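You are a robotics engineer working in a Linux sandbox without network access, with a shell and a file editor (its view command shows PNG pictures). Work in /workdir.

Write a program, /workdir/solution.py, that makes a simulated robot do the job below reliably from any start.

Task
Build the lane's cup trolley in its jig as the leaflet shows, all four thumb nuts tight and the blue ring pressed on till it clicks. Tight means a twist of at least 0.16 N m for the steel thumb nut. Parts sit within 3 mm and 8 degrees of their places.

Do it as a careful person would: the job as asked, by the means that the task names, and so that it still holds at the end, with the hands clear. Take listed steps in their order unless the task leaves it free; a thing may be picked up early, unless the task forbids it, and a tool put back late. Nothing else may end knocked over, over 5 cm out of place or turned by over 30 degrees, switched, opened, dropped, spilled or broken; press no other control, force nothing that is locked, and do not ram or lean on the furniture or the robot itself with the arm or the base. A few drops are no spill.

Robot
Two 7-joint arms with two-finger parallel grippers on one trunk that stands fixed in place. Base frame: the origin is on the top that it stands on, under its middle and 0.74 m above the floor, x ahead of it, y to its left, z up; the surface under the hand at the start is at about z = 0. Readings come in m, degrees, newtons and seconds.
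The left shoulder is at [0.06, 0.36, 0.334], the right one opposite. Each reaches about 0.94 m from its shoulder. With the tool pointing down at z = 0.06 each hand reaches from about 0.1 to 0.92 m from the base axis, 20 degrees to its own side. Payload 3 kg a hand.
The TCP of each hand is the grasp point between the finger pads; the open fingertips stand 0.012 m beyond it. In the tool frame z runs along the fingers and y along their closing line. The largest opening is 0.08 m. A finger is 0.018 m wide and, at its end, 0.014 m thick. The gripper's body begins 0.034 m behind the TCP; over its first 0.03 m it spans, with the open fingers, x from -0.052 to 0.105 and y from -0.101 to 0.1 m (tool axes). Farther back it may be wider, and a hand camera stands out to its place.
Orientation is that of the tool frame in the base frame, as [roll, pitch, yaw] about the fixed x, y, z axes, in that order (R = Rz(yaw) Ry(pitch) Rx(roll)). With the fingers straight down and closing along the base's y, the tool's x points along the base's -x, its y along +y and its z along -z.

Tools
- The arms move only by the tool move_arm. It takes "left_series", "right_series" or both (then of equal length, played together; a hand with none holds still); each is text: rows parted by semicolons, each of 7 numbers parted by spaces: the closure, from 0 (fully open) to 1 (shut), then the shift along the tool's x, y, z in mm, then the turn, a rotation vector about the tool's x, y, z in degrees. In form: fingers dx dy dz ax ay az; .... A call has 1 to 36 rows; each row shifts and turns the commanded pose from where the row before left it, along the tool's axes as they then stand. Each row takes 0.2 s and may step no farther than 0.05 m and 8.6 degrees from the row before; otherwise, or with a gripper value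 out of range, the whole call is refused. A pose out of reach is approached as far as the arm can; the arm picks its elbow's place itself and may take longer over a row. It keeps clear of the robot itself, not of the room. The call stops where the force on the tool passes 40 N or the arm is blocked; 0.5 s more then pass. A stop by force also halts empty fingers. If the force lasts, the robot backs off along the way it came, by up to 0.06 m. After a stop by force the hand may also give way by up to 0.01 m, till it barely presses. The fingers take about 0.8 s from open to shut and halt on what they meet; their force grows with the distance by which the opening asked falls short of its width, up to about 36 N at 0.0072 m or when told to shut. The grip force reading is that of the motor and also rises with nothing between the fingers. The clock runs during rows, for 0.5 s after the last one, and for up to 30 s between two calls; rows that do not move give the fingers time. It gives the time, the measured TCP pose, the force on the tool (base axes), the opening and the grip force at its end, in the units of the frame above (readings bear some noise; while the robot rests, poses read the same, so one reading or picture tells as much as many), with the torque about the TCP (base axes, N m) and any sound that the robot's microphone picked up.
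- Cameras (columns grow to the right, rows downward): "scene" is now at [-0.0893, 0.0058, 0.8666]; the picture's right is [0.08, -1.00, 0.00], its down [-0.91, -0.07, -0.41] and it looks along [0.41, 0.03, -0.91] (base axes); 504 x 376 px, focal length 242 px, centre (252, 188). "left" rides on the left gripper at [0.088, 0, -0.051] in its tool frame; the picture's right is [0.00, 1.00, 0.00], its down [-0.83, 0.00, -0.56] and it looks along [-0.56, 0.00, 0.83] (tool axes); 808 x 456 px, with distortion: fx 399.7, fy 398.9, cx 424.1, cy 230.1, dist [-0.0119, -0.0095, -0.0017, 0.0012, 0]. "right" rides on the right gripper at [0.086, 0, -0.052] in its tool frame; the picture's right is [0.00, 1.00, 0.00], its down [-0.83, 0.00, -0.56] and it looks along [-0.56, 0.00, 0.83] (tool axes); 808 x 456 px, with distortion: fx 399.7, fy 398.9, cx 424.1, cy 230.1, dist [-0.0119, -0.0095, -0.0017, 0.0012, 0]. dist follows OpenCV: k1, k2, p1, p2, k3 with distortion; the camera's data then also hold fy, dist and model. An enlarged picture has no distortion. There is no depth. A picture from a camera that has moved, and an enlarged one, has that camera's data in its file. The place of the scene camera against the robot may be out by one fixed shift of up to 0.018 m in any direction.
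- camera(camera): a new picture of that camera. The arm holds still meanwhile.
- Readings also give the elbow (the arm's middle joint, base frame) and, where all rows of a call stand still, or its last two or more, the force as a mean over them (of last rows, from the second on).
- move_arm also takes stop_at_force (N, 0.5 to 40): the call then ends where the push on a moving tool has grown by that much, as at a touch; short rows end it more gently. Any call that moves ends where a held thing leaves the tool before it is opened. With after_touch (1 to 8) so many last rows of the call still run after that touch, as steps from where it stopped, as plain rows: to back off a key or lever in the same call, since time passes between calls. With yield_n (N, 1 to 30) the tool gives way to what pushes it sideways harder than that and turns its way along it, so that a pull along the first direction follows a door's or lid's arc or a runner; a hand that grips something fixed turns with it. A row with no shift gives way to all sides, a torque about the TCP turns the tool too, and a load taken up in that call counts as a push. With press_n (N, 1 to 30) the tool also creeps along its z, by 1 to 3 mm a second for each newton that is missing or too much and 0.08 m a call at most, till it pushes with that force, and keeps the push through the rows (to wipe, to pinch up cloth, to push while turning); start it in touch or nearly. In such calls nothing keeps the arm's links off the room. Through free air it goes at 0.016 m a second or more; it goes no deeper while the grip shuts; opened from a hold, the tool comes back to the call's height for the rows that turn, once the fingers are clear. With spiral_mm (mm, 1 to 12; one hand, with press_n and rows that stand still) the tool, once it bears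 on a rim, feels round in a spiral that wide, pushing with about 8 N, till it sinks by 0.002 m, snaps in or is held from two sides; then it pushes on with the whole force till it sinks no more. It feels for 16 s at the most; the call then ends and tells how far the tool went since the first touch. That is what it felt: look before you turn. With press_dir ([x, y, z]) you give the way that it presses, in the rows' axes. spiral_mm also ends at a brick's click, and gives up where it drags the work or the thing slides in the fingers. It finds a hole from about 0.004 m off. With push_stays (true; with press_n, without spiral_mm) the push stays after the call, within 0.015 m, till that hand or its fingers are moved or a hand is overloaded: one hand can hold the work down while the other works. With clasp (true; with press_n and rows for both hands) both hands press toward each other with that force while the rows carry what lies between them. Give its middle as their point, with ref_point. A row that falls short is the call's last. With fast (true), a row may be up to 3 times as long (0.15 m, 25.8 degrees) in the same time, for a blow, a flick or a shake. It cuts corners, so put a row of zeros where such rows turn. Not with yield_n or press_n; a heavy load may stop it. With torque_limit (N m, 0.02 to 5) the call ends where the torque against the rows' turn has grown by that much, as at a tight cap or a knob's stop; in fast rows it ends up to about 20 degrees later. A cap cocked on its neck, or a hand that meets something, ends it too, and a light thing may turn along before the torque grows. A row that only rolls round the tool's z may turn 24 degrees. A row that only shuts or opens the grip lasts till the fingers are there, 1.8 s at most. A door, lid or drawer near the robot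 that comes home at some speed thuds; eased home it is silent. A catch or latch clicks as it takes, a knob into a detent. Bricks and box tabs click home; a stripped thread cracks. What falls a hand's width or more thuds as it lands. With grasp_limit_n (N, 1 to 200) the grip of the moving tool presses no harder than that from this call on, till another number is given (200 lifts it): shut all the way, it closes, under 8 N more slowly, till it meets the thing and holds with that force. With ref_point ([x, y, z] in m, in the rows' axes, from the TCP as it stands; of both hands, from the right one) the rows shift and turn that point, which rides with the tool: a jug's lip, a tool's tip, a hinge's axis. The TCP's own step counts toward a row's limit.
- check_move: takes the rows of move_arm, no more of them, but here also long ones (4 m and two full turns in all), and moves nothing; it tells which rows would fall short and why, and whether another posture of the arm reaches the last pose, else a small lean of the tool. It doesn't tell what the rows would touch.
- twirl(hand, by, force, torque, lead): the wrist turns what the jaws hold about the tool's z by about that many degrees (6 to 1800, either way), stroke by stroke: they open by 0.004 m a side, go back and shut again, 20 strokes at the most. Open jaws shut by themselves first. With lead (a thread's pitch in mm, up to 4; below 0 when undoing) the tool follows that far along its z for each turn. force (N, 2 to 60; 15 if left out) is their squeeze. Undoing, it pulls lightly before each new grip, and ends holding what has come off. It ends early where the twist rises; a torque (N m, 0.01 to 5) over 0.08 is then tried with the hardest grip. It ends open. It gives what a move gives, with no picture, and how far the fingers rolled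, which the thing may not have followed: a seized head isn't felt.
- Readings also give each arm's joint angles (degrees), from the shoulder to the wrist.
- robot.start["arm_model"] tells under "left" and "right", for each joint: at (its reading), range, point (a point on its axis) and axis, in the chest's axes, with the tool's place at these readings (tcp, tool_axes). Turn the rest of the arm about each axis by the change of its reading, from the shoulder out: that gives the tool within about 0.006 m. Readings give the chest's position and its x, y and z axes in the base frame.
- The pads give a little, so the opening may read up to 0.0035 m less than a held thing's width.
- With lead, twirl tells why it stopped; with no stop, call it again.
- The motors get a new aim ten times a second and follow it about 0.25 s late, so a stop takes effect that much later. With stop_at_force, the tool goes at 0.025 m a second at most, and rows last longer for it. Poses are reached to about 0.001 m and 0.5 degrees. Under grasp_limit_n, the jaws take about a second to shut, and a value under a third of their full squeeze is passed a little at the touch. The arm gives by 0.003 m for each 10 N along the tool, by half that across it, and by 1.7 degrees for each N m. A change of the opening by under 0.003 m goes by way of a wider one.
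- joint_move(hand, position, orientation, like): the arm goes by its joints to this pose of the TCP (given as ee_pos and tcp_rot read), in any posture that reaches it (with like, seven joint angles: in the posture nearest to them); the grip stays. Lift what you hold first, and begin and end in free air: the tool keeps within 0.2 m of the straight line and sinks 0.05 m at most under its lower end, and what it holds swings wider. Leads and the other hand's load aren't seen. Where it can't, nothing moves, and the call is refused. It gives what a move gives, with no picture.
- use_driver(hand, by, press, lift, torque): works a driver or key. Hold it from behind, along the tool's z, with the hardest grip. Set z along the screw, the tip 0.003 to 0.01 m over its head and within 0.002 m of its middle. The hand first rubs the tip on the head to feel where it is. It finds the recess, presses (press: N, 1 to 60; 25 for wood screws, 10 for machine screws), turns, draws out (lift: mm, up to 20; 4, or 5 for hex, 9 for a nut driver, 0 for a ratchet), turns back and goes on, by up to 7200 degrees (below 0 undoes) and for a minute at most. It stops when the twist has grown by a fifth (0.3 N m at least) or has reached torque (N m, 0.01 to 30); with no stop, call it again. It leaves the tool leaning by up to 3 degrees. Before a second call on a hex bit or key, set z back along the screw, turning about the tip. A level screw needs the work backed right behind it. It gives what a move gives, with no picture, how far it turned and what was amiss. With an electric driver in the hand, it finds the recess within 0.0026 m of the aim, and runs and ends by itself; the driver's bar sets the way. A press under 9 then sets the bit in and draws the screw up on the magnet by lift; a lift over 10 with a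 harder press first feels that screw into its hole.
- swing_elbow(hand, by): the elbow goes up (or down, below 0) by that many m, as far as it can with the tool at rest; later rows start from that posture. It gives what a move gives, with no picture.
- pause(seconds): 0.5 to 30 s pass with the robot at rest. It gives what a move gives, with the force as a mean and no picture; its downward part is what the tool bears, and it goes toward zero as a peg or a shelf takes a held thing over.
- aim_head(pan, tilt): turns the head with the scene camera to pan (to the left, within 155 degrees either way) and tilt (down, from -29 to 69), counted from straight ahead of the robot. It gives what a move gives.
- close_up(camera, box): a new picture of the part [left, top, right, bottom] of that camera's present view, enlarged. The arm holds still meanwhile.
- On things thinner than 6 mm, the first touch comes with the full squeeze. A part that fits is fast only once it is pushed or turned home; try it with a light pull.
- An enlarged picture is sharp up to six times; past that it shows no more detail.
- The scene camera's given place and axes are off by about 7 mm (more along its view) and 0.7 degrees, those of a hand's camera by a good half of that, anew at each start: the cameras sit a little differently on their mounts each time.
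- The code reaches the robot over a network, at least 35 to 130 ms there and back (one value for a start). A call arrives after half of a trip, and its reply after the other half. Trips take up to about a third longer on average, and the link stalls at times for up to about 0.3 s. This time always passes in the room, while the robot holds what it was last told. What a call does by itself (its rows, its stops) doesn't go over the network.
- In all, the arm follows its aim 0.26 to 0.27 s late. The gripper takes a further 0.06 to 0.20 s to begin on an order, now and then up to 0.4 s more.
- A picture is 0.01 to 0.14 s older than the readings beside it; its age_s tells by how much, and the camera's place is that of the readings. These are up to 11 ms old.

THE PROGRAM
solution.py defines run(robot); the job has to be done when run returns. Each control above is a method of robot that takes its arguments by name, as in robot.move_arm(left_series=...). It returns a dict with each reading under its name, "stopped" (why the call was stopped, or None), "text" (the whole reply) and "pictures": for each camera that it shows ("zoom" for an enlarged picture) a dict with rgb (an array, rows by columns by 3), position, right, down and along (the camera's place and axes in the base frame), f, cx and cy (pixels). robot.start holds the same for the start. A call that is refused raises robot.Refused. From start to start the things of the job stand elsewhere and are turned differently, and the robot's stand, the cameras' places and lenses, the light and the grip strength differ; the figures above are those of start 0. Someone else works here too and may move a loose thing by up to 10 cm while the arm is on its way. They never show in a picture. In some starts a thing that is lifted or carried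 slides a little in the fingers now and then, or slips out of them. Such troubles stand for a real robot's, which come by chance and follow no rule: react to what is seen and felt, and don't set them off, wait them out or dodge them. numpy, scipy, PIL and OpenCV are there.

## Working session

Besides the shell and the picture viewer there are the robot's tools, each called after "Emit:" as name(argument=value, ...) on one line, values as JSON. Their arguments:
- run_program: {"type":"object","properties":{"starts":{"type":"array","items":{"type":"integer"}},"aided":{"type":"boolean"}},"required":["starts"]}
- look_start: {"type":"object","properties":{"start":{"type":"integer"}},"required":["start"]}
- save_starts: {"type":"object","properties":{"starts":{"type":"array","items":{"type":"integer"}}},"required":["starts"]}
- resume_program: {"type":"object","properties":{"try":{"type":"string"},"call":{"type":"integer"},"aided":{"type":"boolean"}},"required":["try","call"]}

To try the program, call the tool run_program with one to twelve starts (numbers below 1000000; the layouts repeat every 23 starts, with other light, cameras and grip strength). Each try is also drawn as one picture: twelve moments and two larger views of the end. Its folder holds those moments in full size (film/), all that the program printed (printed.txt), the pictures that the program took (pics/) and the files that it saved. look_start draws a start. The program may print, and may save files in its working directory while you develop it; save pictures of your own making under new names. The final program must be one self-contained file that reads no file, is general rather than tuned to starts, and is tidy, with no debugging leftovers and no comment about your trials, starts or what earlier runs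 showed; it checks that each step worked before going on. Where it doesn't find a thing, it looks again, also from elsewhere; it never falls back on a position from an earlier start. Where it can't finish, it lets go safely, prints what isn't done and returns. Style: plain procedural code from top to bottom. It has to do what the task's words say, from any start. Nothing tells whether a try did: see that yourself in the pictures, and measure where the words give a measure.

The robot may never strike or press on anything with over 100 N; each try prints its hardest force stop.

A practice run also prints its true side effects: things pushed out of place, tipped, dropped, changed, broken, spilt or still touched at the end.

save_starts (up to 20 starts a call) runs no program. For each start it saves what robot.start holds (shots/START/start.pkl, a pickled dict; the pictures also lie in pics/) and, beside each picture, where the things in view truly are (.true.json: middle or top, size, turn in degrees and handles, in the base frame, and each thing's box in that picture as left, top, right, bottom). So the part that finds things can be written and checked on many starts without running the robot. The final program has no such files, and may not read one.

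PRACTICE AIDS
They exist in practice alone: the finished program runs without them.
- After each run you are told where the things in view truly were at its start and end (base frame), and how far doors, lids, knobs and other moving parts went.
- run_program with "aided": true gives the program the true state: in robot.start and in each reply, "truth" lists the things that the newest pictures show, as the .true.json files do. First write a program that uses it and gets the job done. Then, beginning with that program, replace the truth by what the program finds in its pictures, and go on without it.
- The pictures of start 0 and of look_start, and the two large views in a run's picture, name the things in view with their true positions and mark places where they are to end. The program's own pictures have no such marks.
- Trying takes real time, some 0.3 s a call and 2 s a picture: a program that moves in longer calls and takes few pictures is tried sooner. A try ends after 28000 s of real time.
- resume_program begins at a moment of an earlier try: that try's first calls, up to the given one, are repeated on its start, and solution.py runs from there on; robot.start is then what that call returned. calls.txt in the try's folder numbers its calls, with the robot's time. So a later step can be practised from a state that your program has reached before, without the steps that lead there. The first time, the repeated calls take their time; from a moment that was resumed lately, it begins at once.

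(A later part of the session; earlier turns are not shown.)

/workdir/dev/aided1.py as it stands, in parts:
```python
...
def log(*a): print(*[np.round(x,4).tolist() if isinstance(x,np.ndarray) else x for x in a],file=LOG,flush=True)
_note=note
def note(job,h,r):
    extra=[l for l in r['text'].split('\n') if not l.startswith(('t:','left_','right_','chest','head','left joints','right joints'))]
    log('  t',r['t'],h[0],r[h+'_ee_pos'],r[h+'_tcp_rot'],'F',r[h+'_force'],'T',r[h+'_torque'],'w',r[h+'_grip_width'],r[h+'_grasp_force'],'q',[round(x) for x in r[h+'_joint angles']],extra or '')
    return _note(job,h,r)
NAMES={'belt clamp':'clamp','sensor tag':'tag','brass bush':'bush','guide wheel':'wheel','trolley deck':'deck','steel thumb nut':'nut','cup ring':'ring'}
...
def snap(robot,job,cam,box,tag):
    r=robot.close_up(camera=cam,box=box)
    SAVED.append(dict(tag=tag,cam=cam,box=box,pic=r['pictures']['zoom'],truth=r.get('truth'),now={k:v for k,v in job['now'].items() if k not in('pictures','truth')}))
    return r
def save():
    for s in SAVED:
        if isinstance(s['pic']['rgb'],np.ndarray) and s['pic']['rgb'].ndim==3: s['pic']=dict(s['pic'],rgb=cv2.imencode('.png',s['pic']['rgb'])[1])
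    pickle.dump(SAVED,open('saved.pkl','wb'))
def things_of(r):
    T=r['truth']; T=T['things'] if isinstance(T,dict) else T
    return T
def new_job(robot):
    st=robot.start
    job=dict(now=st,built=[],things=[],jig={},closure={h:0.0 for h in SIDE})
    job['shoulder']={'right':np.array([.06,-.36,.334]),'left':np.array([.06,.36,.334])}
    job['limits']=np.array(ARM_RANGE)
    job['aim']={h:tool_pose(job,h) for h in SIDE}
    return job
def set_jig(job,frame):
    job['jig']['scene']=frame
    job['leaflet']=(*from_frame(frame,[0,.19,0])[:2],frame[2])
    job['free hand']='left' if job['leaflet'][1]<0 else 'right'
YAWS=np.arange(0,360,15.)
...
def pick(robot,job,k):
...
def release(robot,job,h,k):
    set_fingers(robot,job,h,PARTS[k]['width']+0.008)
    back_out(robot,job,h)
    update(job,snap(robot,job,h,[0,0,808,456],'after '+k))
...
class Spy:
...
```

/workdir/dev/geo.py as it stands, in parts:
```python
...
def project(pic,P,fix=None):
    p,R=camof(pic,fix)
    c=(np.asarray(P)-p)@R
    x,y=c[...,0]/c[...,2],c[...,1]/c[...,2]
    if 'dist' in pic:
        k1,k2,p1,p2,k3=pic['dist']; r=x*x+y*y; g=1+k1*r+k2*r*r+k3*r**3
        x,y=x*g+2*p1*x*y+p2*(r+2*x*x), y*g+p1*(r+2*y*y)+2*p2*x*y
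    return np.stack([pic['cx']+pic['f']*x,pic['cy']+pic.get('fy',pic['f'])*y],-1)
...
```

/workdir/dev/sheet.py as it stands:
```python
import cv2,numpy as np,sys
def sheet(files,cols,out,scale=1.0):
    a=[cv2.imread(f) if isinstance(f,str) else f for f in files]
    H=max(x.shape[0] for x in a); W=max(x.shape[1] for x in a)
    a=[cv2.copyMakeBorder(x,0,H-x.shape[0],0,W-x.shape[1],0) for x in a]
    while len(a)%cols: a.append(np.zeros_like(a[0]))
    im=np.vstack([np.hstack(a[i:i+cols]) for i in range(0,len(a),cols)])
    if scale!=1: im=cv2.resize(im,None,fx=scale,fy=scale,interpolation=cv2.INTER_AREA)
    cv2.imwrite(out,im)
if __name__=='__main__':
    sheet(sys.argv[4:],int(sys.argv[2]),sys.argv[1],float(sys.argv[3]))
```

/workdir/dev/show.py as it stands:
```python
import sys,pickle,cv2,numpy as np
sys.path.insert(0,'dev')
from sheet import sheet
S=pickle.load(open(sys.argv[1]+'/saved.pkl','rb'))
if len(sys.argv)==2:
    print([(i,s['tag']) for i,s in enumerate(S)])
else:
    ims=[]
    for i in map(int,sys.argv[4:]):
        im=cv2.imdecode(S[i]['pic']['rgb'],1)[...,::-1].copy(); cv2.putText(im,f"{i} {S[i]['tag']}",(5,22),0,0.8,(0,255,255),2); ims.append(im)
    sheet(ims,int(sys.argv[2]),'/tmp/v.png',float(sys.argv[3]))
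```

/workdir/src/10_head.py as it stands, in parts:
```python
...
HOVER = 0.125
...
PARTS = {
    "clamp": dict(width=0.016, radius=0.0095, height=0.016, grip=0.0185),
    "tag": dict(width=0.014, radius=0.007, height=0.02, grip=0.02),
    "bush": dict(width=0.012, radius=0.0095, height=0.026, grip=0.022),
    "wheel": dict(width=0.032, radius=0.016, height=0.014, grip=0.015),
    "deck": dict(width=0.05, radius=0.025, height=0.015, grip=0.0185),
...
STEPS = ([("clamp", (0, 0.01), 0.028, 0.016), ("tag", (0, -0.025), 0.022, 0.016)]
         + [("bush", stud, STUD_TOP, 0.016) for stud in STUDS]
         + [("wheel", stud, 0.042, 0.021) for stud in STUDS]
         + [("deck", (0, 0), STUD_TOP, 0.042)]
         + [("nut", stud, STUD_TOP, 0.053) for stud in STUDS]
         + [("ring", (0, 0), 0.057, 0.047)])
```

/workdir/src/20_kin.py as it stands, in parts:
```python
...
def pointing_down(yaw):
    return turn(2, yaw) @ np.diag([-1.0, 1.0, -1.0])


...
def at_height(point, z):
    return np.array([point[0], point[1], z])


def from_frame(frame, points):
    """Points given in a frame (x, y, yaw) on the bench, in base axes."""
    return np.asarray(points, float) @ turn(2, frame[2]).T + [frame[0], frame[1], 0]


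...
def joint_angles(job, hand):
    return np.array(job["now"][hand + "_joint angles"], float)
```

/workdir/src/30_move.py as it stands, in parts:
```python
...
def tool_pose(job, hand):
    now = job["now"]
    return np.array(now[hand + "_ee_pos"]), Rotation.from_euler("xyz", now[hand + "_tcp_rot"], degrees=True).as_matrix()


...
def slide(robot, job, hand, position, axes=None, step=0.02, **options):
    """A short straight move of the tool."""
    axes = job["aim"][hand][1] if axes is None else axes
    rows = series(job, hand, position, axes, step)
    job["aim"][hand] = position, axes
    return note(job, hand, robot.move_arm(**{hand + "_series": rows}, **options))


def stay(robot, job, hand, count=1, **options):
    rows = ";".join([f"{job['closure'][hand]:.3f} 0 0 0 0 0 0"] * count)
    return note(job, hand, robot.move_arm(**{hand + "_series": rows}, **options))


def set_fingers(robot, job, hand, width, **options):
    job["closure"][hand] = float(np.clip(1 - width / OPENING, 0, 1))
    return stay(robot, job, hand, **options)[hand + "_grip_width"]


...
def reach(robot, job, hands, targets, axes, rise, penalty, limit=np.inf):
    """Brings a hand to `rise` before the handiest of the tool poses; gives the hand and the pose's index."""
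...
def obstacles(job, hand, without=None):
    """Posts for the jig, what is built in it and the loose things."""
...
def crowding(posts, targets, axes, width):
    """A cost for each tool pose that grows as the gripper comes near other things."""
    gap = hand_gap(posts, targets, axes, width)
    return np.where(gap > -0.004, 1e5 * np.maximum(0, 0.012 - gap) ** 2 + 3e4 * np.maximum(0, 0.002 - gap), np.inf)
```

```bash
cd /workdir && python3 dev/show.py runs/015_start0 3 0.6 6 24 30 43 44 45 46 47 2; grep -B2 -A9 "== pick deck" runs/015_start0/log.txt | cut -c1-200
```

```text
  t 263.2 l [0.3088, 0.1082, 0.1241] [-180.0, 0.0, 119.7] F [-0.1, 0.9, -0.3] T [-0.02, -0.04, 0.01] w 0.0403 0.2 q [65, -7, -21, 164, -7, 22, -10] 
  t 265.0 l [0.3027, -0.0761, 0.1347] [-180.0, -0.1, 110.1] F [0.0, -0.3, -0.3] T [-0.06, 0.0, 0.01] w 0.0403 0.1 q [62, 11, -1, 138, 0, 31, -9] 
== pick deck left 3 0.0 [0.303, -0.076, 0.0285]
  t 266.2 l [0.3027, -0.0759, 0.1347] [-179.9, 0.0, 110.1] F [0.4, -0.1, 0.0] T [0.03, 0.01, -0.01] w 0.0664 0.1 q [62, 11, -1, 138, 0, 31, -9] 
  t 268.1 l [0.303, -0.0756, 0.0279] [-179.9, 0.0, 110.1] F [0.0, -0.7, 0.7] T [-0.02, 0.0, -0.03] w 0.0664 0.0 q [61, 27, 0, 136, 0, 17, -9] 
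  t 269.5 l [0.3032, -0.0759, 0.0277] [-180.0, 0.0, 110.1] F [0.1, 0.4, -0.6] T [-0.01, 0.0, 0.01] w 0.0512 35.4 q [61, 27, 0, 136, 0, 17, -9] 
  t 271.1 l [0.3034, -0.0763, 0.1233] [-180.0, 0.0, 110.1] F [0.0, -0.4, -0.8] T [0.01, -0.01, 0.0] w 0.0512 35.7 q [60, 13, 1, 138, 0, 30, -9] 
  t 272.9 l [0.3682, 0.1276, 0.1252] [180.0, 0.2, 90.1] F [-0.6, 0.0, -0.7] T [0.0, 0.03, 0.02] w 0.0512 35.8 q [54, -2, -17, 159, -1, 23, -52] 
== place deck 0 0.0 [0.3677, 0.1273, 0.0605]
  t 274.2 l [0.368, 0.1276, 0.0804] [180.0, 0.2, 90.1] F [0.8, 0.5, -0.7] T [0.03, -0.01, 0.03] w 0.0512 35.8 q [54, 7, -15, 158, 8, 15, -59] 
  t 293.0 l [0.367, 0.1278, 0.0593] [179.9, 0.1, 90.1] F [-0.7, 2.6, 9.7] T [0.02, -0.11, -0.12] w 0.0512 35.4 q [49, 12, -10, 158, 10, 11, -60] ['the left tool went since the first touch: [-0.0012, 0
  t 294.8 l [0.3669, 0.1278, 0.0592] [179.9, 0.1, 90.1] F [-0.2, 0.1, -0.1] T [-0.01, -0.02, 0.01] w 0.058 0.1 q [49, 12, -9, 158, 10, 11, -60] 
```

View /tmp/v.png

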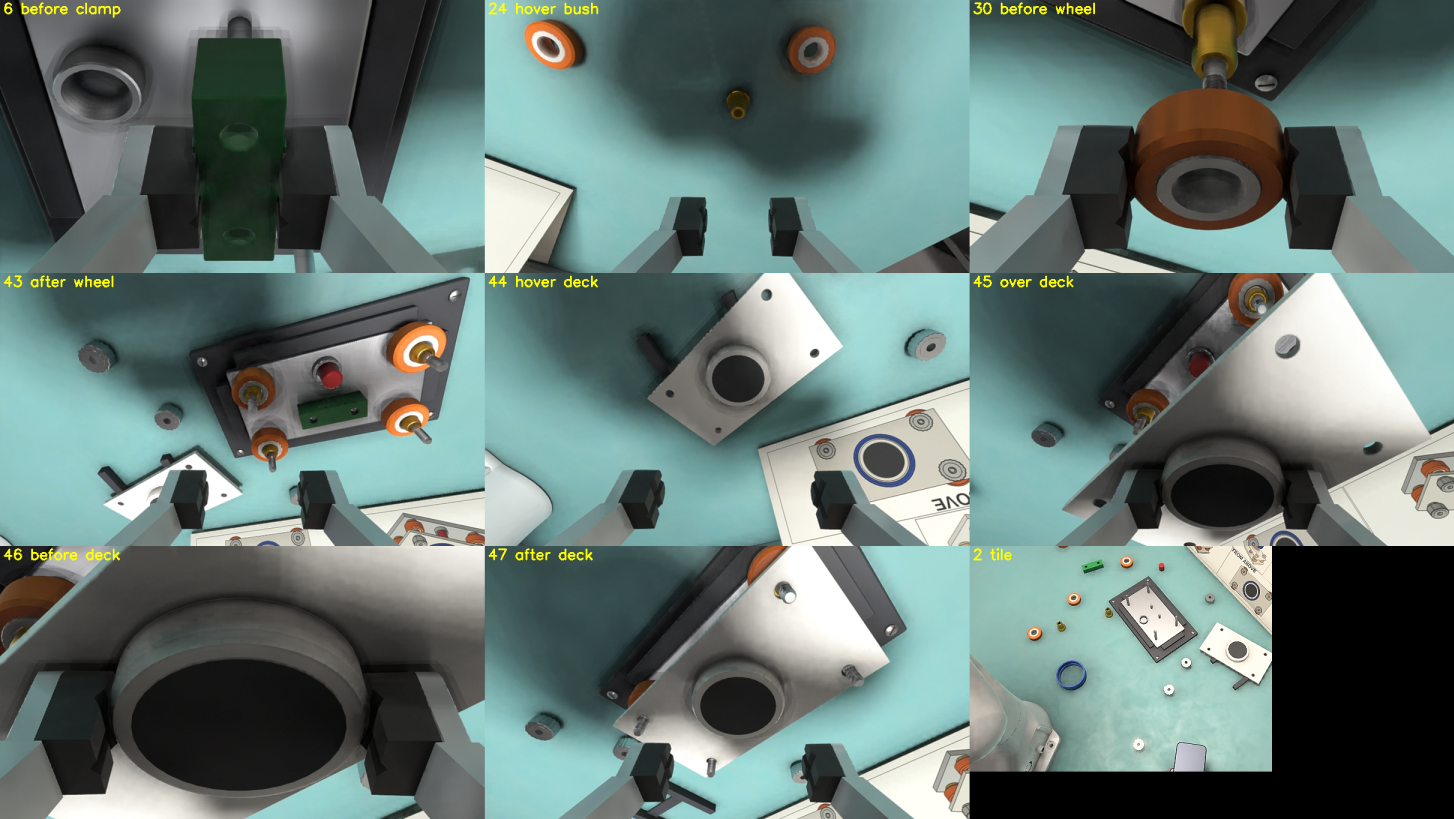

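```bash
cd /workdir && cat > /tmp/c.py <<'E'
import sys,pickle,cv2,numpy as np
sys.path.insert(0,'dev')
from sheet import sheet
from geo import project
S=pickle.load(open('runs/015_start0/saved.pkl','rb'))
ims=[]
for i in [9,11,13,15,19,23,27,31,35,39,41,43]:
    p=S[i]['pic']; im=cv2.imdecode(p['rgb'],1)[...,::-1]
    c=project(p,[0.374,0.12,0.024]); 
    d=np.array(p['position'])-[0.374,0.12,0.024]
    side=d@[0.7071,-0.7071,0]
    x=cv2.getRectSubPix(np.ascontiguousarray(im),(150,110),tuple(map(float,c)))
    x=cv2.resize(x,None,fx=2.4,fy=2.4,interpolation=cv2.INTER_CUBIC)
    x=(255*(x/255.)**0.6).astype(np.uint8)
    cv2.putText(x,f"{i} jig-y {side:+.2f}",(5,22),0,0.7,(0,255,255),2); ims.append(x)
sheet(ims,4,'/tmp/v.png',1)
E
python3 /tmp/c.py
```

```text
(no output)
```

View /tmp/v.png

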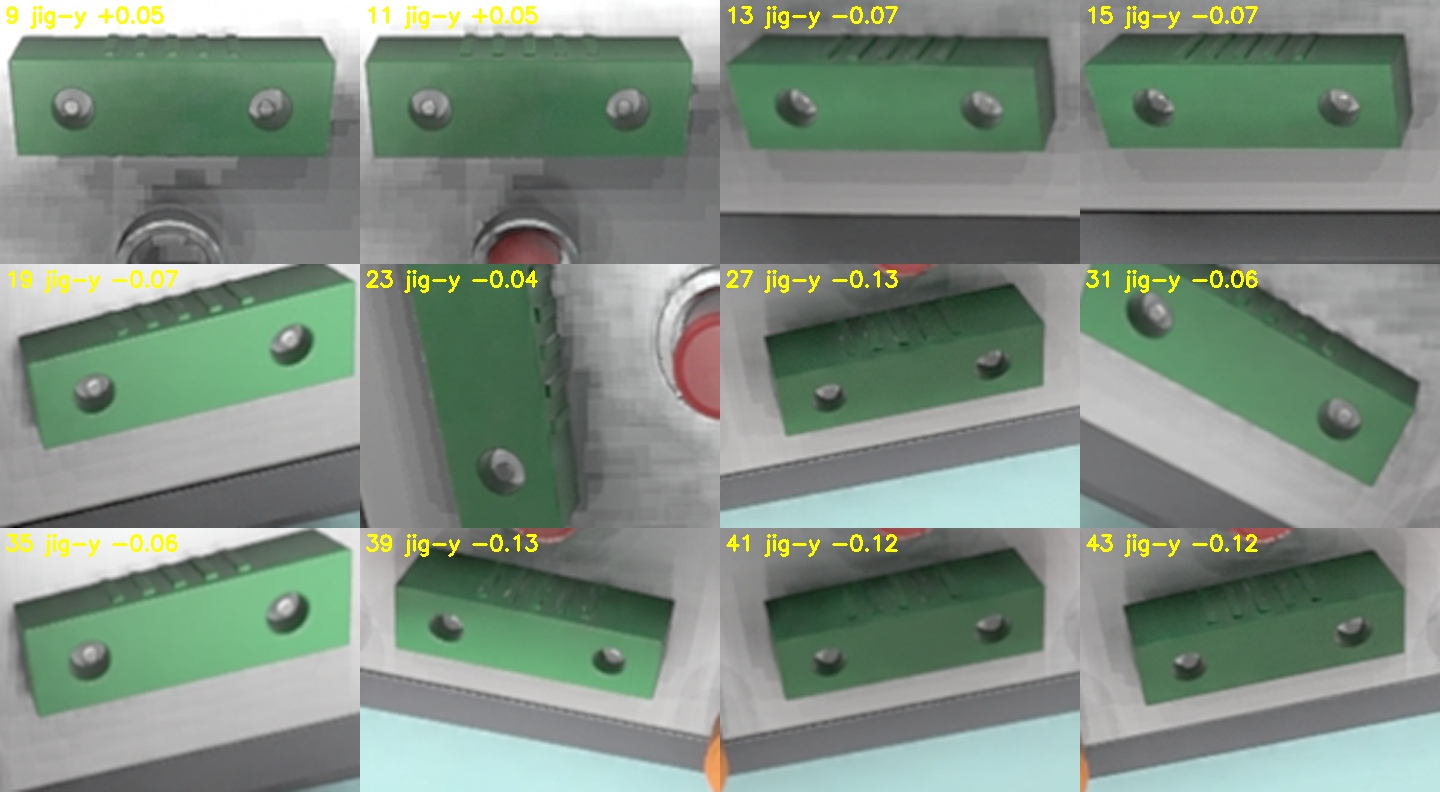

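```bash
cd /workdir
cat > dev/run_b.py <<'E'
def run(robot):
    robot=Spy(robot)
    job=new_job(robot)
    set_jig(job,(0.3674,0.1276,-135))
    job['built']=STEPS[:11]
    for k,x,y in [('nut',.262,.033),('nut',.196,.062),('nut',.436,-.002),('nut',.075,.105),('ring',.198,.277)]:
        job['things'].append(dict(kind=k,foot=np.array([x,y,0]),axes=np.eye(3)))
    try:
        step=STEPS[11]
        h,rel=pick(robot,job,'nut')
        k,pl,touch,seat=step; P=PARTS[k]; jig=job['jig']['scene']
        axes=pointing_down(YAWS); tg=from_frame(jig,(*pl,seat+P['grip']))
        _,i=reach(robot,job,[h],tg,axes,HOVER-tg[2],crowding(obstacles(job,h),tg,axes,0.03))
        slide(robot,job,h,at_height(tg,touch+P['grip']+0.004))
        snap(robot,job,h,[224,230,624,456],'before')
        slide(robot,job,h,at_height(tg,0.047+P['grip']),step=0.003,stop_at_force=4)
        snap(robot,job,h,[224,230,624,456],'on')
        r=robot.twirl(hand=h,by=360,force=15,torque=0.22,lead=1.0); note(job,h,r)
        snap(robot,job,h,[224,230,624,456],'tw')
        for n in range(2):
            r=robot.twirl(hand=h,by=1800,force=15,torque=0.22,lead=1.0); note(job,h,r)
            snap(robot,job,h,[224,230,624,456],'tw')
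    finally:
        save()
E
cat src/10_head.py src/20_kin.py src/30_move.py dev/aided1.py dev/run_b.py > solution.py
```

```text
(no output)
```

Emit:
resume_program(try="015_start0", call=193, aided=true)

```text
start 0: the program ran to its end; ended at 455 s after 19 calls; force stops 0; side effects: none; picture: runs/016_start0/film.png
truly, at the start (base frame, m): brass bush middle [0.585, 0.338, 0.013], turned -147.0 degrees; guide wheel middle [0.514, 0.218, 0.007], turned 15.0 degrees; guide wheel middle [0.286, 0.39, 0.007], turned -33.0 degrees; brass bush middle [0.595, 0.255, 0.013], turned -30.0 degrees; guide wheel middle [0.389, 0.324, 0.007], turned -100.0 degrees; guide wheel middle [0.555, 0.398, 0.007], turned -110.0 degrees; belt clamp middle [0.489, 0.301, 0.008], turned 120.0 degrees; sensor tag middle [0.509, 0.127, 0.01], turned -87.0 degrees; trolley deck middle [0.303, -0.076, 0.018], turned -115.0 degrees; steel thumb nut middle [0.075, 0.105, 0.007], turned -80.0 degrees; steel thumb nut middle [0.196, 0.062, 0.007], turned 2.0 degrees; steel thumb nut middle [0.262, 0.033, 0.007], turned -58.0 degrees; cup ring middle [0.198, 0.277, 0.011], turned 103.0 degrees; leaflet middle [0.572, -0.077, 0.133], turned -135.0 degrees; trolley chassis middle [0.368, 0.127, 0.034], turned -135.0 degrees
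truly, at the end (base frame, m): brass bush middle [0.307, 0.108, 0.029], turned 165.0 degrees; guide wheel middle [0.427, 0.146, 0.029], turned 15.0 degrees; brass bush middle [0.427, 0.146, 0.029], turned -45.0 degrees; guide wheel middle [0.307, 0.108, 0.029], turned 45.0 degrees; brass bush middle [0.348, 0.067, 0.029], turned -78.0 degrees; guide wheel middle [0.348, 0.066, 0.029], turned 179.0 degrees; guide wheel middle [0.386, 0.188, 0.029], turned -135.0 degrees; belt clamp middle [0.374, 0.12, 0.024], turned 45.0 degrees; sensor tag middle [0.35, 0.144, 0.026], turned -135.0 degrees; trolley deck middle [0.367, 0.127, 0.05], turned -135.0 degrees; steel thumb nut middle [0.075, 0.105, 0.007], turned -80.0 degrees; steel thumb nut middle [0.196, 0.062, 0.007], turned 2.0 degrees; steel thumb nut middle [0.427, 0.146, 0.055], turned -14.0 degrees; steel thumb nut middle [0.262, 0.033, 0.007], turned -58.0 degrees; cup ring middle [0.198, 0.277, 0.011], turned 103.0 degrees; trolley chassis middle [0.367, 0.127, 0.034], turned -135.0 degrees
```

```bash
cd /workdir; tail -n +8 runs/016_start0/log.txt | cut -c1-520; python3 dev/show.py runs/016_start0 3 0.5 0 1 2 3 4 5; cat runs/016_start0/calls.txt | tail -9
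```

```text
  t 312.6 l [0.428, 0.1469, 0.078] [-180.0, 0.0, 104.9] F [0.6, 0.3, -0.8] T [0.01, 0.03, -0.03] w 0.0215 35.9 q [31, 12, -1, 151, 0, 17, -45] 
  t 314.1 l [0.4282, 0.1464, 0.0712] [-180.0, -0.1, 104.9] F [0.3, -0.2, -1.3] T [-0.01, -0.01, -0.01] w 0.0215 35.9 q [31, 13, -1, 151, 0, 16, -45] ["stopped in row 4 (left hand): the force on the tool changed by as much as was asked; the commanded pose now lies on the row's line, as far along as the tool got"]
  t 333.5 l [0.4273, 0.1462, 0.0702] [-179.9, -0.1, -75.3] F [-0.4, 0.2, 0.3] T [-0.01, 0.0, 0.03] w 0.0356 0.0 q [-22, 20, 44, 148, -40, 22, -196] ['fingers rolled: 360.0', 'strokes: 3']
  t 393.8 l [0.4271, 0.1465, 0.0677] [-179.2, -0.3, -85.7] F [-0.1, -0.6, -0.4] T [-0.02, 0.0, 0.03] w 0.0343 0.0 q [-30, 25, 51, 148, -52, 24, -198] ['fingers rolled: 910.0', 'strokes: 6']
  t 454.5 l [0.4272, 0.1464, 0.066] [-179.6, -0.4, -86.5] F [-0.5, 0.0, 1.0] T [0.03, -0.01, -0.03] w 0.0343 0.1 q [-34, 27, 54, 147, -56, 27, -197] ['fingers rolled: 900.0', 'strokes: 6']
204 312.7 s close_up
205 314.1 s move_arm
206 314.1 s close_up
207 333.5 s twirl
208 333.5 s close_up
209 393.8 s twirl
210 393.9 s close_up
211 454.5 s twirl
212 454.5 s close_up
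```

View /tmp/v.png

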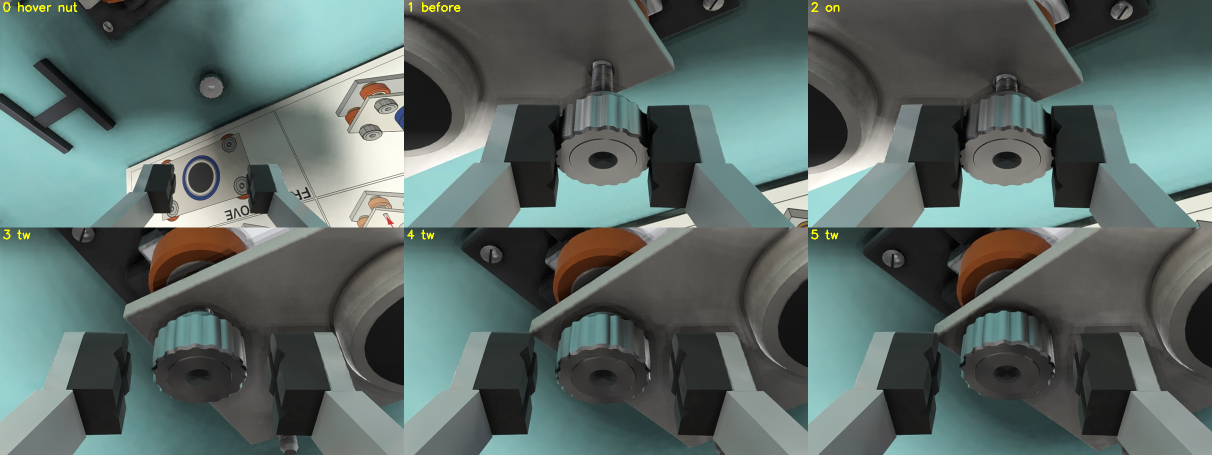

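```bash
cd /workdir
cat > dev/run_b.py <<'E'
def run(robot):
    robot=Spy(robot)
    job=new_job(robot)
    set_jig(job,(0.3674,0.1274,-135))
    job['built']=STEPS[:11]
    for k,x,y in [('nut',.262,.033),('nut',.196,.062),('nut',.436,-.002),('nut',.075,.105),('ring',.198,.277)]:
        job['things'].append(dict(kind=k,foot=np.array([x,y,0]),axes=np.eye(3)))
    try:
        for step in STEPS[13:15]:
            h,rel=pick(robot,job,'nut')
            k,pl,touch,seat=step; P=PARTS[k]; jig=job['jig']['scene']
            tg=from_frame(jig,(*pl,seat+P['grip']))
            d=tg-job['shoulder'][h]; az=np.degrees(np.arctan2(d[1],d[0]))
            axes=pointing_down(np.array([az+(85 if h=='left' else 177)]))
            _,i=reach(robot,job,[h],tg,axes,HOVER-tg[2],np.zeros(1))
            slide(robot,job,h,at_height(tg,touch+P['grip']+0.004))
            slide(robot,job,h,at_height(tg,0.047+P['grip']),step=0.003,stop_at_force=4)
            snap(robot,job,h,[224,230,624,456],'on')
            shut,wide=1-0.019/0.08,1-0.031/0.08
            for n in range(14):
                rows=[f'{shut} 0 0 0 0 0 0']+[f'{shut} 0 0 0 0 0 24']*11+[f'{shut} 0 0 0 0 0 0']
                r=robot.move_arm(**{h+'_series':';'.join(rows)},torque_limit=0.07); note(job,h,r)
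                if r['stopped']: break
                dz=min(1.1,max(0,(r[h+'_ee_pos'][2]-0.0625)*1000))
                rows=[f'{wide} 0 0 0 0 0 0',f'{wide} 0 0 {dz} 0 0 0']+[f'{wide} 0 0 0 0 0 -24']*11
                r=robot.move_arm(**{h+'_series':';'.join(rows)}); note(job,h,r)
            snap(robot,job,h,[224,230,624,456],'down')
            job['aim'][h]=tool_pose(job,h)
            set_fingers(robot,job,h,0.031)
            j7=joint_angles(job,h)[6]; back=(20-j7) if h=='left' else (j7+110)
            n=int(abs(back)//24)+1
            r=robot.move_arm(**{h+'_series':';'.join([f'{wide} 0 0 0 0 0 {-back/n}']*n)}); note(job,h,r)
            if step is STEPS[13]:
                r=robot.twirl(hand=h,by=150,force=15,torque=0.24,lead=1.5); note(job,h,r)
                job['aim'][h]=tool_pose(job,h)
            set_fingers(robot,job,h,0)
            for n in range(3):
                r=robot.move_arm(**{h+'_series':';'.join(['1 0 0 0 0 0 1.5']*20)},torque_limit=0.2); note(job,h,r)
                if r['stopped']: break
            job['aim'][h]=tool_pose(job,h)
            stay(robot,job,h,3)
            snap(robot,job,h,[224,230,624,456],'tight')
            job['built'].append(step)
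            release(robot,job,h,'nut')
        h,rel=pick(robot,job,'ring')
        k,pl,touch,seat=STEPS[-1]; P=PARTS[k]
        axes=pointing_down(YAWS); tg=from_frame(jig,(*pl,seat+P['grip']))
        _,i=reach(robot,job,[h],tg,axes,HOVER-tg[2],crowding(obstacles(job,h),tg,axes,0.07))
        slide(robot,job,h,at_height(tg,touch+P['grip']+0.004))
        snap(robot,job,h,[124,130,724,456],'before')
        slide(robot,job,h,at_height(tg,seat+P['grip']-0.003),step=0.003,stop_at_force=5)
        snap(robot,job,h,[124,130,724,456],'touch')
        for f in (10,15,20,25,30):
            r=stay(robot,job,h,8,press_n=f)
            if 'click' in r['text']: break
        snap(robot,job,h,[124,130,724,456],'pressed')
        job['aim'][h]=tool_pose(job,h)
        release(robot,job,h,'ring')
    finally:
        save()
E
cat src/10_head.py src/20_kin.py src/30_move.py dev/aided1.py dev/run_b.py > solution.py
```

```text
(no output)
```

Emit:
resume_program(try="015_start0", call=193, aided=true)

```text
start 0: the program ran to its end; ended at 522 s after 107 calls; force stops 0; side effects: none; picture: runs/017_start0/film.png
truly, at the start (base frame, m): brass bush middle [0.585, 0.338, 0.013], turned -147.0 degrees; guide wheel middle [0.514, 0.218, 0.007], turned 15.0 degrees; guide wheel middle [0.286, 0.39, 0.007], turned -33.0 degrees; brass bush middle [0.595, 0.255, 0.013], turned -30.0 degrees; guide wheel middle [0.389, 0.324, 0.007], turned -100.0 degrees; guide wheel middle [0.555, 0.398, 0.007], turned -110.0 degrees; belt clamp middle [0.489, 0.301, 0.008], turned 120.0 degrees; sensor tag middle [0.509, 0.127, 0.01], turned -87.0 degrees; trolley deck middle [0.303, -0.076, 0.018], turned -115.0 degrees; steel thumb nut middle [0.075, 0.105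, 0.007], turned -80.0 degrees; steel thumb nut middle [0.196, 0.062, 0.007], turned 2.0 degrees; steel thumb nut middle [0.262, 0.033, 0.007], turned -58.0 degrees; cup ring middle [0.198, 0.277, 0.011], turned 103.0 degrees; leaflet middle [0.572, -0.077, 0.133], turned -135.0 degrees; trolley chassis middle [0.368, 0.127, 0.034], turned -135.0 degrees
truly, at the end (base frame, m): brass bush middle [0.308, 0.109, 0.029], turned 164.0 degrees; guide wheel middle [0.428, 0.147, 0.029], turned 15.0 degrees; guide wheel middle [0.308, 0.109, 0.029], turned 43.0 degrees; brass bush middle [0.349, 0.068, 0.029], turned -78.0 degrees; guide wheel middle [0.348, 0.068, 0.029], turned -180.0 degrees; brass bush middle [0.388, 0.188, 0.029], turned 26.0 degrees; guide wheel middle [0.388, 0.188, 0.029], turned -136.0 degrees; trolley deck middle [0.368, 0.127, 0.049], turned -135.0 degrees; steel thumb nut middle [0.075, 0.105, 0.007], turned -80.0 degrees; steel thumb nut middle [0.196, 0.062, 0.007], turned 2.0 degrees; steel thumb nut middle [0.387, 0.188, 0.054], turned 102.0 degrees; steel thumb nut middle [0.308, 0.109, 0.054], turned -51.0 degrees; cup ring middle [0.368, 0.127, 0.058], turned 31.0 degrees; trolley chassis middle [0.368, 0.128, 0.034], turned -135.0 degrees; leaflet middle [0.572, -0.077, 0.133], turned -135.0 degrees
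```

```bash
cd /workdir; sed 's/stopped in row//; s/the commanded pose//' runs/017_start0/log.txt | awk '/== pick/{print; skip=4; next} skip>0{skip--; next} {print}' | cut -c1-260 | sed 's/^  t //; s/, /,/g'; python3 dev/show.py runs/017_start0
```

```text
302.6 l [0.436,-0.0023,0.1247] [-179.9,-0.1,105.0] F [0.9,0.7,-0.2] T [0.0,-0.01,0.01] w 0.0581 0.0 q [48,16,-4,133,2,32,-32] 
== pick nut left 19 8.099999999999996 [0.436,-0.002,0.0145]
312.2 l [0.3863,0.1878,0.1248] [-179.9,0.1,-123.2] F [-0.4,-0.6,-0.5] T [0.01,0.0,0.0] w 0.0218 36.1 q [43,-5,-16,162,-4,22,87] 
313.5 l [0.3866,0.1879,0.0778] [-179.9,0.1,-122.7] F [-0.1,0.5,0.1] T [-0.01,0.02,0.03] w 0.0218 35.6 q [44,6,-14,161,6,13,81] 
315.1 l [0.3868,0.1883,0.0676] [-179.9,0.1,-122.7] F [0.3,-0.1,0.7] T [0.0,-0.01,0.04] w 0.0217 35.7 q [43,8,-13,161,9,11,79] [" 6 (left hand): the force on the tool changed by as much as was asked;  now lies on the row's line,as far along a
318.4 l [0.3864,0.1881,0.0671] [-179.9,-0.3,-26.7] F [1.9,-2.9,-2.4] T [-0.06,0.03,-0.03] w 0.0217 14.8 q [-11,10,32,160,-27,12,-160] 
321.7 l [0.386,0.1878,0.0674] [180.0,-0.2,-122.4] F [-0.4,0.6,1.3] T [0.02,-0.02,-0.01] w 0.0306 0.1 q [44,8,-14,161,11,11,78] 
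325.1 l [0.3867,0.1874,0.0667] [-180.0,-0.2,-27.2] F [1.3,-3.7,0.9] T [-0.05,-0.02,-0.04] w 0.0224 14.8 q [-10,10,32,160,-26,12,-160] 
328.7 l [0.3863,0.1888,0.0663] [-179.9,0.1,-122.4] F [0.8,0.4,0.4] T [-0.02,0.01,0.0] w 0.0313 0.1 q [42,8,-12,161,8,11,79] 
332.1 l [0.386,0.1882,0.0659] [-179.9,0.2,-26.8] F [-2.5,-0.1,1.6] T [-0.04,0.03,-0.02] w 0.0223 13.7 q [-10,10,32,160,-26,13,-160] 
335.4 l [0.3865,0.1884,0.0643] [-179.8,0.0,-122.3] F [0.3,-0.9,0.0] T [0.03,-0.02,0.0] w 0.0315 0.2 q [43,9,-12,161,11,10,78] 
338.8 l [0.386,0.1876,0.064] [180.0,-0.2,-27.3] F [2.9,-2.0,1.3] T [0.04,-0.02,0.01] w 0.0216 13.8 q [-8,11,29,160,-26,12,-160] 
342.1 l [0.3862,0.1883,0.063] [-179.8,0.0,-122.4] F [0.1,-1.1,-0.1] T [-0.01,0.0,0.0] w 0.0306 0.0 q [45,10,-14,161,13,10,76] 
346.3 l [0.3863,0.1877,0.0641] [-179.8,0.1,-26.8] F [0.4,-0.6,-1.9] T [0.11,0.0,0.0] w 0.0224 17.0 q [-10,11,31,159,-28,13,-159] 
350.0 l [0.3867,0.1883,0.0632] [179.9,0.0,-122.2] F [0.5,-0.2,-0.3] T [-0.06,-0.01,-0.03] w 0.0313 0.1 q [48,10,-17,160,14,11,75] 
354.3 l [0.3864,0.1877,0.0629] [180.0,0.0,-26.6] F [-1.2,1.3,4.6] T [0.0,0.01,0.02] w 0.0225 17.2 q [-10,12,31,159,-29,12,-158] 
358.2 l [0.3866,0.1879,0.0632] [-179.9,-0.1,-122.6] F [0.0,-0.2,-0.7] T [-0.02,-0.01,0.03] w 0.0313 0.1 q [44,9,-13,160,12,10,76] 
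361.6 l [0.3859,0.1877,0.0624] [-180.0,-0.1,-27.4] F [0.5,-3.7,0.3] T [0.01,0.03,-0.01] w 0.0216 10.0 q [-11,12,31,159,-30,12,-158] 
365.3 l [0.3864,0.1878,0.0615] [-179.9,-0.1,-122.4] F [-0.8,0.8,0.8] T [-0.02,-0.03,-0.03] w 0.0307 0.0 q [44,10,-13,160,13,10,76] 
368.8 l [0.3857,0.1879,0.061] [-179.9,-0.1,-26.9] F [0.7,0.3,-0.7] T [0.0,0.02,0.02] w 0.0221 13.4 q [-12,12,32,159,-32,12,-156] 
372.6 l [0.3868,0.1884,0.0617] [180.0,-0.1,-122.1] F [-0.6,0.2,-0.1] T [0.04,0.0,-0.03] w 0.0311 0.0 q [46,10,-15,160,15,10,75] 
374.3 l [0.3871,0.1876,0.0618] [-179.9,-0.2,174.8] F [-2.5,-0.6,1.3] T [0.01,0.01,0.05] w 0.0222 16.7 q [32,9,-3,160,4,10,20] [' 5 (left hand): the torque grew by the amount asked;  is now the measured one']
375.4 l [0.3871,0.1875,0.0618] [180.0,-0.1,174.8] F [0.2,0.3,0.4] T [-0.01,0.0,0.0] w 0.0311 0.1 q [32,10,-3,160,4,10,20] 
376.1 l [0.3871,0.1875,0.0618] [180.0,-0.1,174.8] F [0.2,-0.6,0.3] T [-0.03,0.01,0.02] w 0.0311 0.0 q [32,10,-3,160,4,10,20] 
394.6 l [0.3872,0.1872,0.0607] [180.0,-0.2,10.3] F [0.3,0.4,-0.3] T [0.03,-0.01,0.01] w 0.0356 0.3 q [-11,12,31,159,-31,12,-119] ['fingers rolled: 150.0','strokes: 3']
395.6 l [0.3872,0.1872,0.0607] [180.0,-0.2,10.3] F [-0.8,0.8,-0.2] T [-0.02,0.09,0.04] w 0.0222 36.2 q [-11,12,31,159,-31,12,-119] 
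396.5 l [0.3872,0.1872,0.0607] [-180.0,-0.1,9.7] F [-0.6,-0.4,1.2] T [0.01,-0.03,-0.14] w 0.0222 35.7 q [-11,12,31,159,-32,12,-120] [' 2 (left hand): the torque grew by the amount asked;  is now the measured one']
397.7 l [0.3872,0.1872,0.0607] [-179.8,-0.1,9.8] F [-1.5,-0.1,-0.3] T [0.12,-0.01,-0.04] w 0.0221 36.1 q [-11,12,31,159,-32,12,-119] 
398.7 l [0.3872,0.1874,0.0607] [179.7,-0.1,9.8] F [1.0,-0.3,0.4] T [0.01,-0.04,0.0] w 0.0301 0.1 q [-11,12,31,159,-31,12,-120] 
400.1 l [0.3868,0.1866,0.1256] [-180.0,-0.2,9.7] F [-0.4,-1.4,0.7] T [-0.03,-0.01,-0.03] w 0.0301 0.0 q [-19,-6,50,162,13,23,-151] 
406.2 l [0.2617,0.033,0.1251] [179.9,0.2,-163.2] F [0.7,1.1,-0.3] T [0.0,-0.02,0.0] w 0.0301 0.1 q [2,-4,58,159,9,23,69] 
== pick nut left 5 0.06180609518490194 [0.262,0.033,0.0145]
413.8 l [0.3068,0.108,0.1248] [-179.8,0.2,-140.7] F [-0.1,0.1,-0.4] T [-0.03,0.03,0.01] w 0.0214 35.4 q [27,-7,20,165,6,22,81] 
415.2 l [0.3066,0.1087,0.0773] [-179.8,0.2,-140.7] F [1.1,0.3,-0.8] T [0.0,0.02,0.0] w 0.0214 35.6 q [25,4,19,164,-8,12,90] 
416.9 l [0.3067,0.1081,0.0674] [-179.8,0.2,-140.8] F [0.2,0.1,0.5] T [0.01,-0.05,-0.02] w 0.0214 36.1 q [26,7,16,164,-12,10,94] [" 6 (left hand): the force on the tool changed by as much as was asked;  now lies on the row's line,as far along
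420.1 l [0.3075,0.1078,0.0673] [179.9,0.1,-44.7] F [-0.1,-1.1,-2.6] T [-0.02,-0.02,-0.05] w 0.0217 12.2 q [-28,19,60,159,-56,20,-140] 
423.5 l [0.3068,0.1084,0.066] [179.9,-0.1,-140.2] F [-0.4,0.0,-0.7] T [0.0,0.05,-0.01] w 0.0304 0.0 q [29,7,14,164,-10,10,92] 
426.9 l [0.3071,0.1082,0.0658] [180.0,-0.1,-44.6] F [0.2,-0.9,0.4] T [-0.04,-0.04,-0.02] w 0.0224 17.4 q [-27,19,60,159,-57,20,-139] 
430.4 l [0.3068,0.1087,0.0646] [-179.9,0.0,-140.1] F [-0.2,0.2,-0.9] T [0.02,-0.01,-0.01] w 0.0313 0.0 q [30,7,13,164,-10,9,93] 
434.6 l [0.3071,0.1081,0.064] [180.0,0.1,-44.6] F [-0.5,0.6,0.5] T [-0.01,-0.01,0.0] w 0.0225 17.3 q [-26,19,58,159,-56,19,-139] 
438.7 l [0.3066,0.1088,0.064] [179.9,-0.1,-140.7] F [0.0,0.8,0.8] T [0.0,0.0,0.02] w 0.0315 0.0 q [31,8,12,164,-9,10,91] 
442.1 l [0.3072,0.1081,0.0635] [-179.8,0.1,-44.7] F [0.0,-0.3,0.2] T [0.04,-0.02,0.03] w 0.0216 10.9 q [-26,19,58,159,-58,20,-138] 
445.4 l [0.3066,0.1084,0.0628] [-179.8,-0.1,-140.2] F [-0.3,0.8,0.4] T [-0.03,0.01,-0.02] w 0.0309 0.2 q [32,8,11,164,-9,9,92] 
448.8 l [0.3067,0.1087,0.0627] [-179.9,-0.1,-44.6] F [0.2,0.9,0.0] T [0.02,0.0,-0.01] w 0.0219 11.5 q [-25,19,57,159,-58,19,-138] 
452.2 l [0.3067,0.108,0.0623] [-180.0,-0.1,-139.9] F [0.3,-0.2,-0.1] T [0.01,-0.03,0.01] w 0.0308 0.1 q [33,8,10,163,-9,9,92] 
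455.6 l [0.3074,0.1086,0.0628] [179.9,-0.3,-44.8] F [1.7,-2.6,0.1] T [0.0,0.01,0.02] w 0.0221 16.4 q [-26,19,57,159,-58,19,-138] 
458.9 l [0.3067,0.1086,0.0622] [-179.8,-0.1,-140.1] F [-0.5,-0.7,-0.2] T [-0.01,-0.01,-0.01] w 0.031 0.0 q [32,8,11,164,-9,9,92] 
462.3 l [0.3072,0.1083,0.0614] [-180.0,0.1,-44.7] F [0.2,0.7,0.5] T [0.1,-0.11,-0.04] w 0.0225 17.6 q [-25,19,57,159,-58,19,-138] 
465.6 l [0.3071,0.1085,0.0626] [-180.0,-0.1,-140.1] F [0.0,0.3,-0.1] T [0.03,-0.01,-0.01] w 0.0305 0.0 q [32,8,11,163,-9,9,92] 
469.0 l [0.3069,0.1088,0.0618] [-180.0,0.0,-45.0] F [-1.0,0.2,0.4] T [-0.01,0.07,-0.02] w 0.0218 13.4 q [-25,19,57,159,-58,19,-138] 
472.6 l [0.307,0.1088,0.0623] [-180.0,-0.1,-140.3] F [0.2,0.4,-0.4] T [-0.02,0.02,-0.03] w 0.0308 0.0 q [32,8,11,163,-9,9,92] 
474.4 l [0.3066,0.1083,0.062] [-180.0,-0.2,143.5] F [0.6,-1.5,-0.3] T [-0.01,0.06,0.07] w 0.0218 11.7 q [14,9,26,163,-23,10,26] [' 6 (left hand): the torque grew by the amount asked;  is now the measured one']
476.0 l [0.3066,0.1083,0.062] [-180.0,-0.1,143.5] F [-0.1,0.2,-0.1] T [-0.04,0.02,0.0] w 0.0307 0.0 q [14,9,26,163,-23,10,26] 
476.8 l [0.3066,0.1082,0.0621] [180.0,-0.1,138.1] F [-0.2,1.4,0.0] T [0.01,0.03,0.01] w 0.0307 0.1 q [13,9,27,162,-24,10,21] 
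478.0 l [0.3068,0.1084,0.062] [180.0,-0.1,138.2] F [1.0,0.6,1.8] T [-0.05,0.09,0.08] w 0.0217 35.6 q [13,9,27,162,-24,10,21] 
482.8 l [0.3069,0.1084,0.062] [180.0,-0.1,126.6] F [-1.7,1.5,1.9] T [0.05,-0.02,0.02] w 0.0213 36.0 q [10,10,28,162,-26,10,11] [' 10 (left hand): the torque grew by the amount asked;  is now the measured one']
483.9 l [0.3069,0.1085,0.062] [180.0,-0.1,126.7] F [-0.7,0.4,1.0] T [0.1,-0.14,-0.01] w 0.0212 35.7 q [10,10,29,162,-26,10,11] 
485.0 l [0.307,0.1085,0.0621] [180.0,-0.1,126.4] F [0.0,0.0,-0.1] T [-0.01,0.0,-0.03] w 0.0303 0.2 q [10,10,28,162,-26,10,11] 
486.3 l [0.3066,0.1087,0.125] [180.0,0.0,126.4] F [-1.0,0.1,-0.6] T [-0.02,0.01,-0.02] w 0.0303 0.1 q [7,-9,42,164,15,23,-19] 
REFUSED joint_move {'hand': 'left','position': [0.175,0.27,0.638],'orientation': [180.0,0.0,142.0],'like': [38.0,-58.0,0.0,116.0,0.0,122.0,0.0]} it found no way there; nothing moved
488.6 l [0.3272,0.0876,0.3888] [175.9,-1.1,132.6] F [0.4,0.8,-0.8] T [-0.02,0.0,-0.02] w 0.0303 0.0 q [23,-34,21,140,8,72,-9] 
REFUSED joint_move {'hand': 'left','position': [0.175,0.27,0.638],'orientation': [180.0,0.0,142.0],'like': [38.0,-58.0,0.0,116.0,0.0,122.0,0.0]} it found no way there; nothing moved
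490.0 l [0.2665,0.1493,0.5342] [176.1,-0.2,137.1] F [-0.1,0.1,0.1] T [0.01,-0.01,0.02] w 0.0303 0.1 q [30,-46,11,128,4,97,-5] 
491.3 l [0.1742,0.2704,0.6376] [-180.0,0.3,142.1] F [-0.4,-0.7,0.1] T [0.02,-0.02,-0.03] w 0.0303 0.1 q [37,-58,0,116,0,122,-1] 
493.8 r [0.3263,0.1024,0.3856] [-178.9,-14.2,-95.6] F [0.4,-0.4,0.0] T [0.02,-0.01,-0.01] w 0.0196 0.0 q [47,4,16,104,-7,85,-20] 
495.6 r [0.1979,0.2765,0.1247] [179.8,0.0,-46.9] F [-0.8,0.0,0.4] T [0.03,-0.02,0.04] w 0.0196 0.0 q [59,35,20,104,-16,45,-45] 
== pick ring right 2 0.0 [0.198,0.277,0.019]
504.0 r [0.3677,0.1272,0.1253] [-180.0,-0.1,-119.7] F [0.3,-0.8,-0.1] T [0.0,0.02,0.01] w 0.0606 36.1 q [58,22,0,122,0,36,-3] 
505.2 r [0.3671,0.1267,0.0801] [179.9,0.0,-119.8] F [0.4,-0.9,-1.2] T [-0.03,0.0,0.0] w 0.0606 35.9 q [58,28,0,121,0,31,-3] 
507.2 r [0.3676,0.1271,0.0653] [179.9,-0.1,-119.7] F [0.8,0.1,-1.5] T [-0.01,-0.02,0.04] w 0.0606 35.7 q [58,30,0,121,0,29,-3] ['heard: snap'," 6 (right hand): the force on the tool changed by as much as was asked;  now lies on the row's lin
509.5 r [0.3678,0.1273,0.0653] [179.9,-0.1,-119.7] F [-2.4,-4.4,8.5] T [-0.05,0.06,-0.02] w 0.0606 36.1 q [58,30,0,121,0,29,-3] 
511.6 r [0.3678,0.1273,0.0652] [179.9,0.0,-119.7] F [-3.5,-6.1,13.0] T [-0.11,0.07,0.0] w 0.0606 36.3 q [58,30,0,121,0,29,-3] 
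513.8 r [0.3678,0.1275,0.0651] [-179.9,0.2,-120.0] F [-5.2,-8.5,18.5] T [-0.08,0.01,-0.06] w 0.0606 36.0 q [58,30,0,121,0,29,-2] 
516.0 r [0.3679,0.128,0.064] [-179.8,0.4,-120.1] F [-6.3,-10.8,23.4] T [-0.11,-0.09,-0.08] w 0.0603 35.4 q [58,30,0,121,0,29,-2] 
518.1 r [0.368,0.1281,0.0638] [-180.0,0.5,-120.0] F [-9.3,-10.9,28.5] T [-0.05,0.01,-0.08] w 0.0603 34.9 q [58,30,0,121,0,28,-2] 
520.3 r [0.3679,0.1281,0.0638] [-180.0,0.6,-120.0] F [-0.6,-0.6,-0.3] T [0.0,-0.01,-0.01] w 0.0678 0.1 q [58,30,0,121,0,28,-2] 
521.6 r [0.3682,0.1264,0.11] [180.0,-0.2,-120.0] F [-0.6,0.1,-0.1] T [0.05,0.02,0.03] w 0.0678 0.1 q [57,24,1,122,0,34,-2] 
[(0, 'hover nut'), (1, 'on'), (2, 'down'), (3, 'tight'), (4, 'after nut'), (5, 'hover nut'), (6, 'on'), (7, 'down'), (8, 'tight'), (9, 'after nut'), (10, 'hover ring'), (11, 'before'), (12, 'touch'), (13, 'pressed'), (14, 'after ring')]
```

```bash
cd /workdir
python3 - <<'E'
s=open('dev/run_b.py').read()
a=s.index("            snap(robot,job,h,[224,230,624,456],'down')"); b=s.index('    finally:')
s=s[:a].replace('STEPS[13:15]','STEPS[11:12]').replace("note(job,h,r)","_note(job,h,r)")+'''            job['aim'][h]=tool_pose(job,h)
            set_fingers(robot,job,h,0.031)
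            set_fingers(robot,job,h,0)
            def nutyaw():
                r=robot.close_up(camera=h,box=[224,230,624,456])
                return [(t['yaw'],t['centre']) for t in things_of(r) if 'nut' in t['name'] and t['centre'][2]>0.03]
            log('nut',nutyaw())
            for n in range(16):
                r=robot.move_arm(**{h+'_series':';'.join(['1 0 0 0 0 0 1.5']*2+['1 0 0 0 0 0 0']*4)})
                T=[r[h+'_torque'][2]]+[robot.pause(seconds=0.5)[h+'_torque'][2] for _ in range(3)]
                log(3*(n+1),r[h+'_tcp_rot'][2],T,r[h+'_grip_width'],r[h+'_force'],[l for l in r['text'].split('\\n') if 'heard' in l or 'stopped' in l],nutyaw() if n%3==2 else '')
            log(r['text'])
            r=robot.pause(seconds=2); log(r['text'])
            set_fingers(robot,job,h,0.031)
            set_fingers(robot,job,h,0)
            for n in range(10):
                r=robot.move_arm(**{h+'_series':';'.join(['1 0 0 0 0 0 -1.0']*2+['1 0 0 0 0 0 0']*4)})
                T=[r[h+'_torque'][2]]+[robot.pause(seconds=0.5)[h+'_torque'][2] for _ in range(2)]
                log(-2*(n+1),r[h+'_tcp_rot'][2],T,nutyaw() if n%3==2 else '')
'''+s[b:]
open('dev/run_c.py','w').write(s)
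E
cat src/10_head.py src/20_kin.py src/30_move.py dev/aided1.py dev/run_c.py > solution.py
```

```text
(no output)
```

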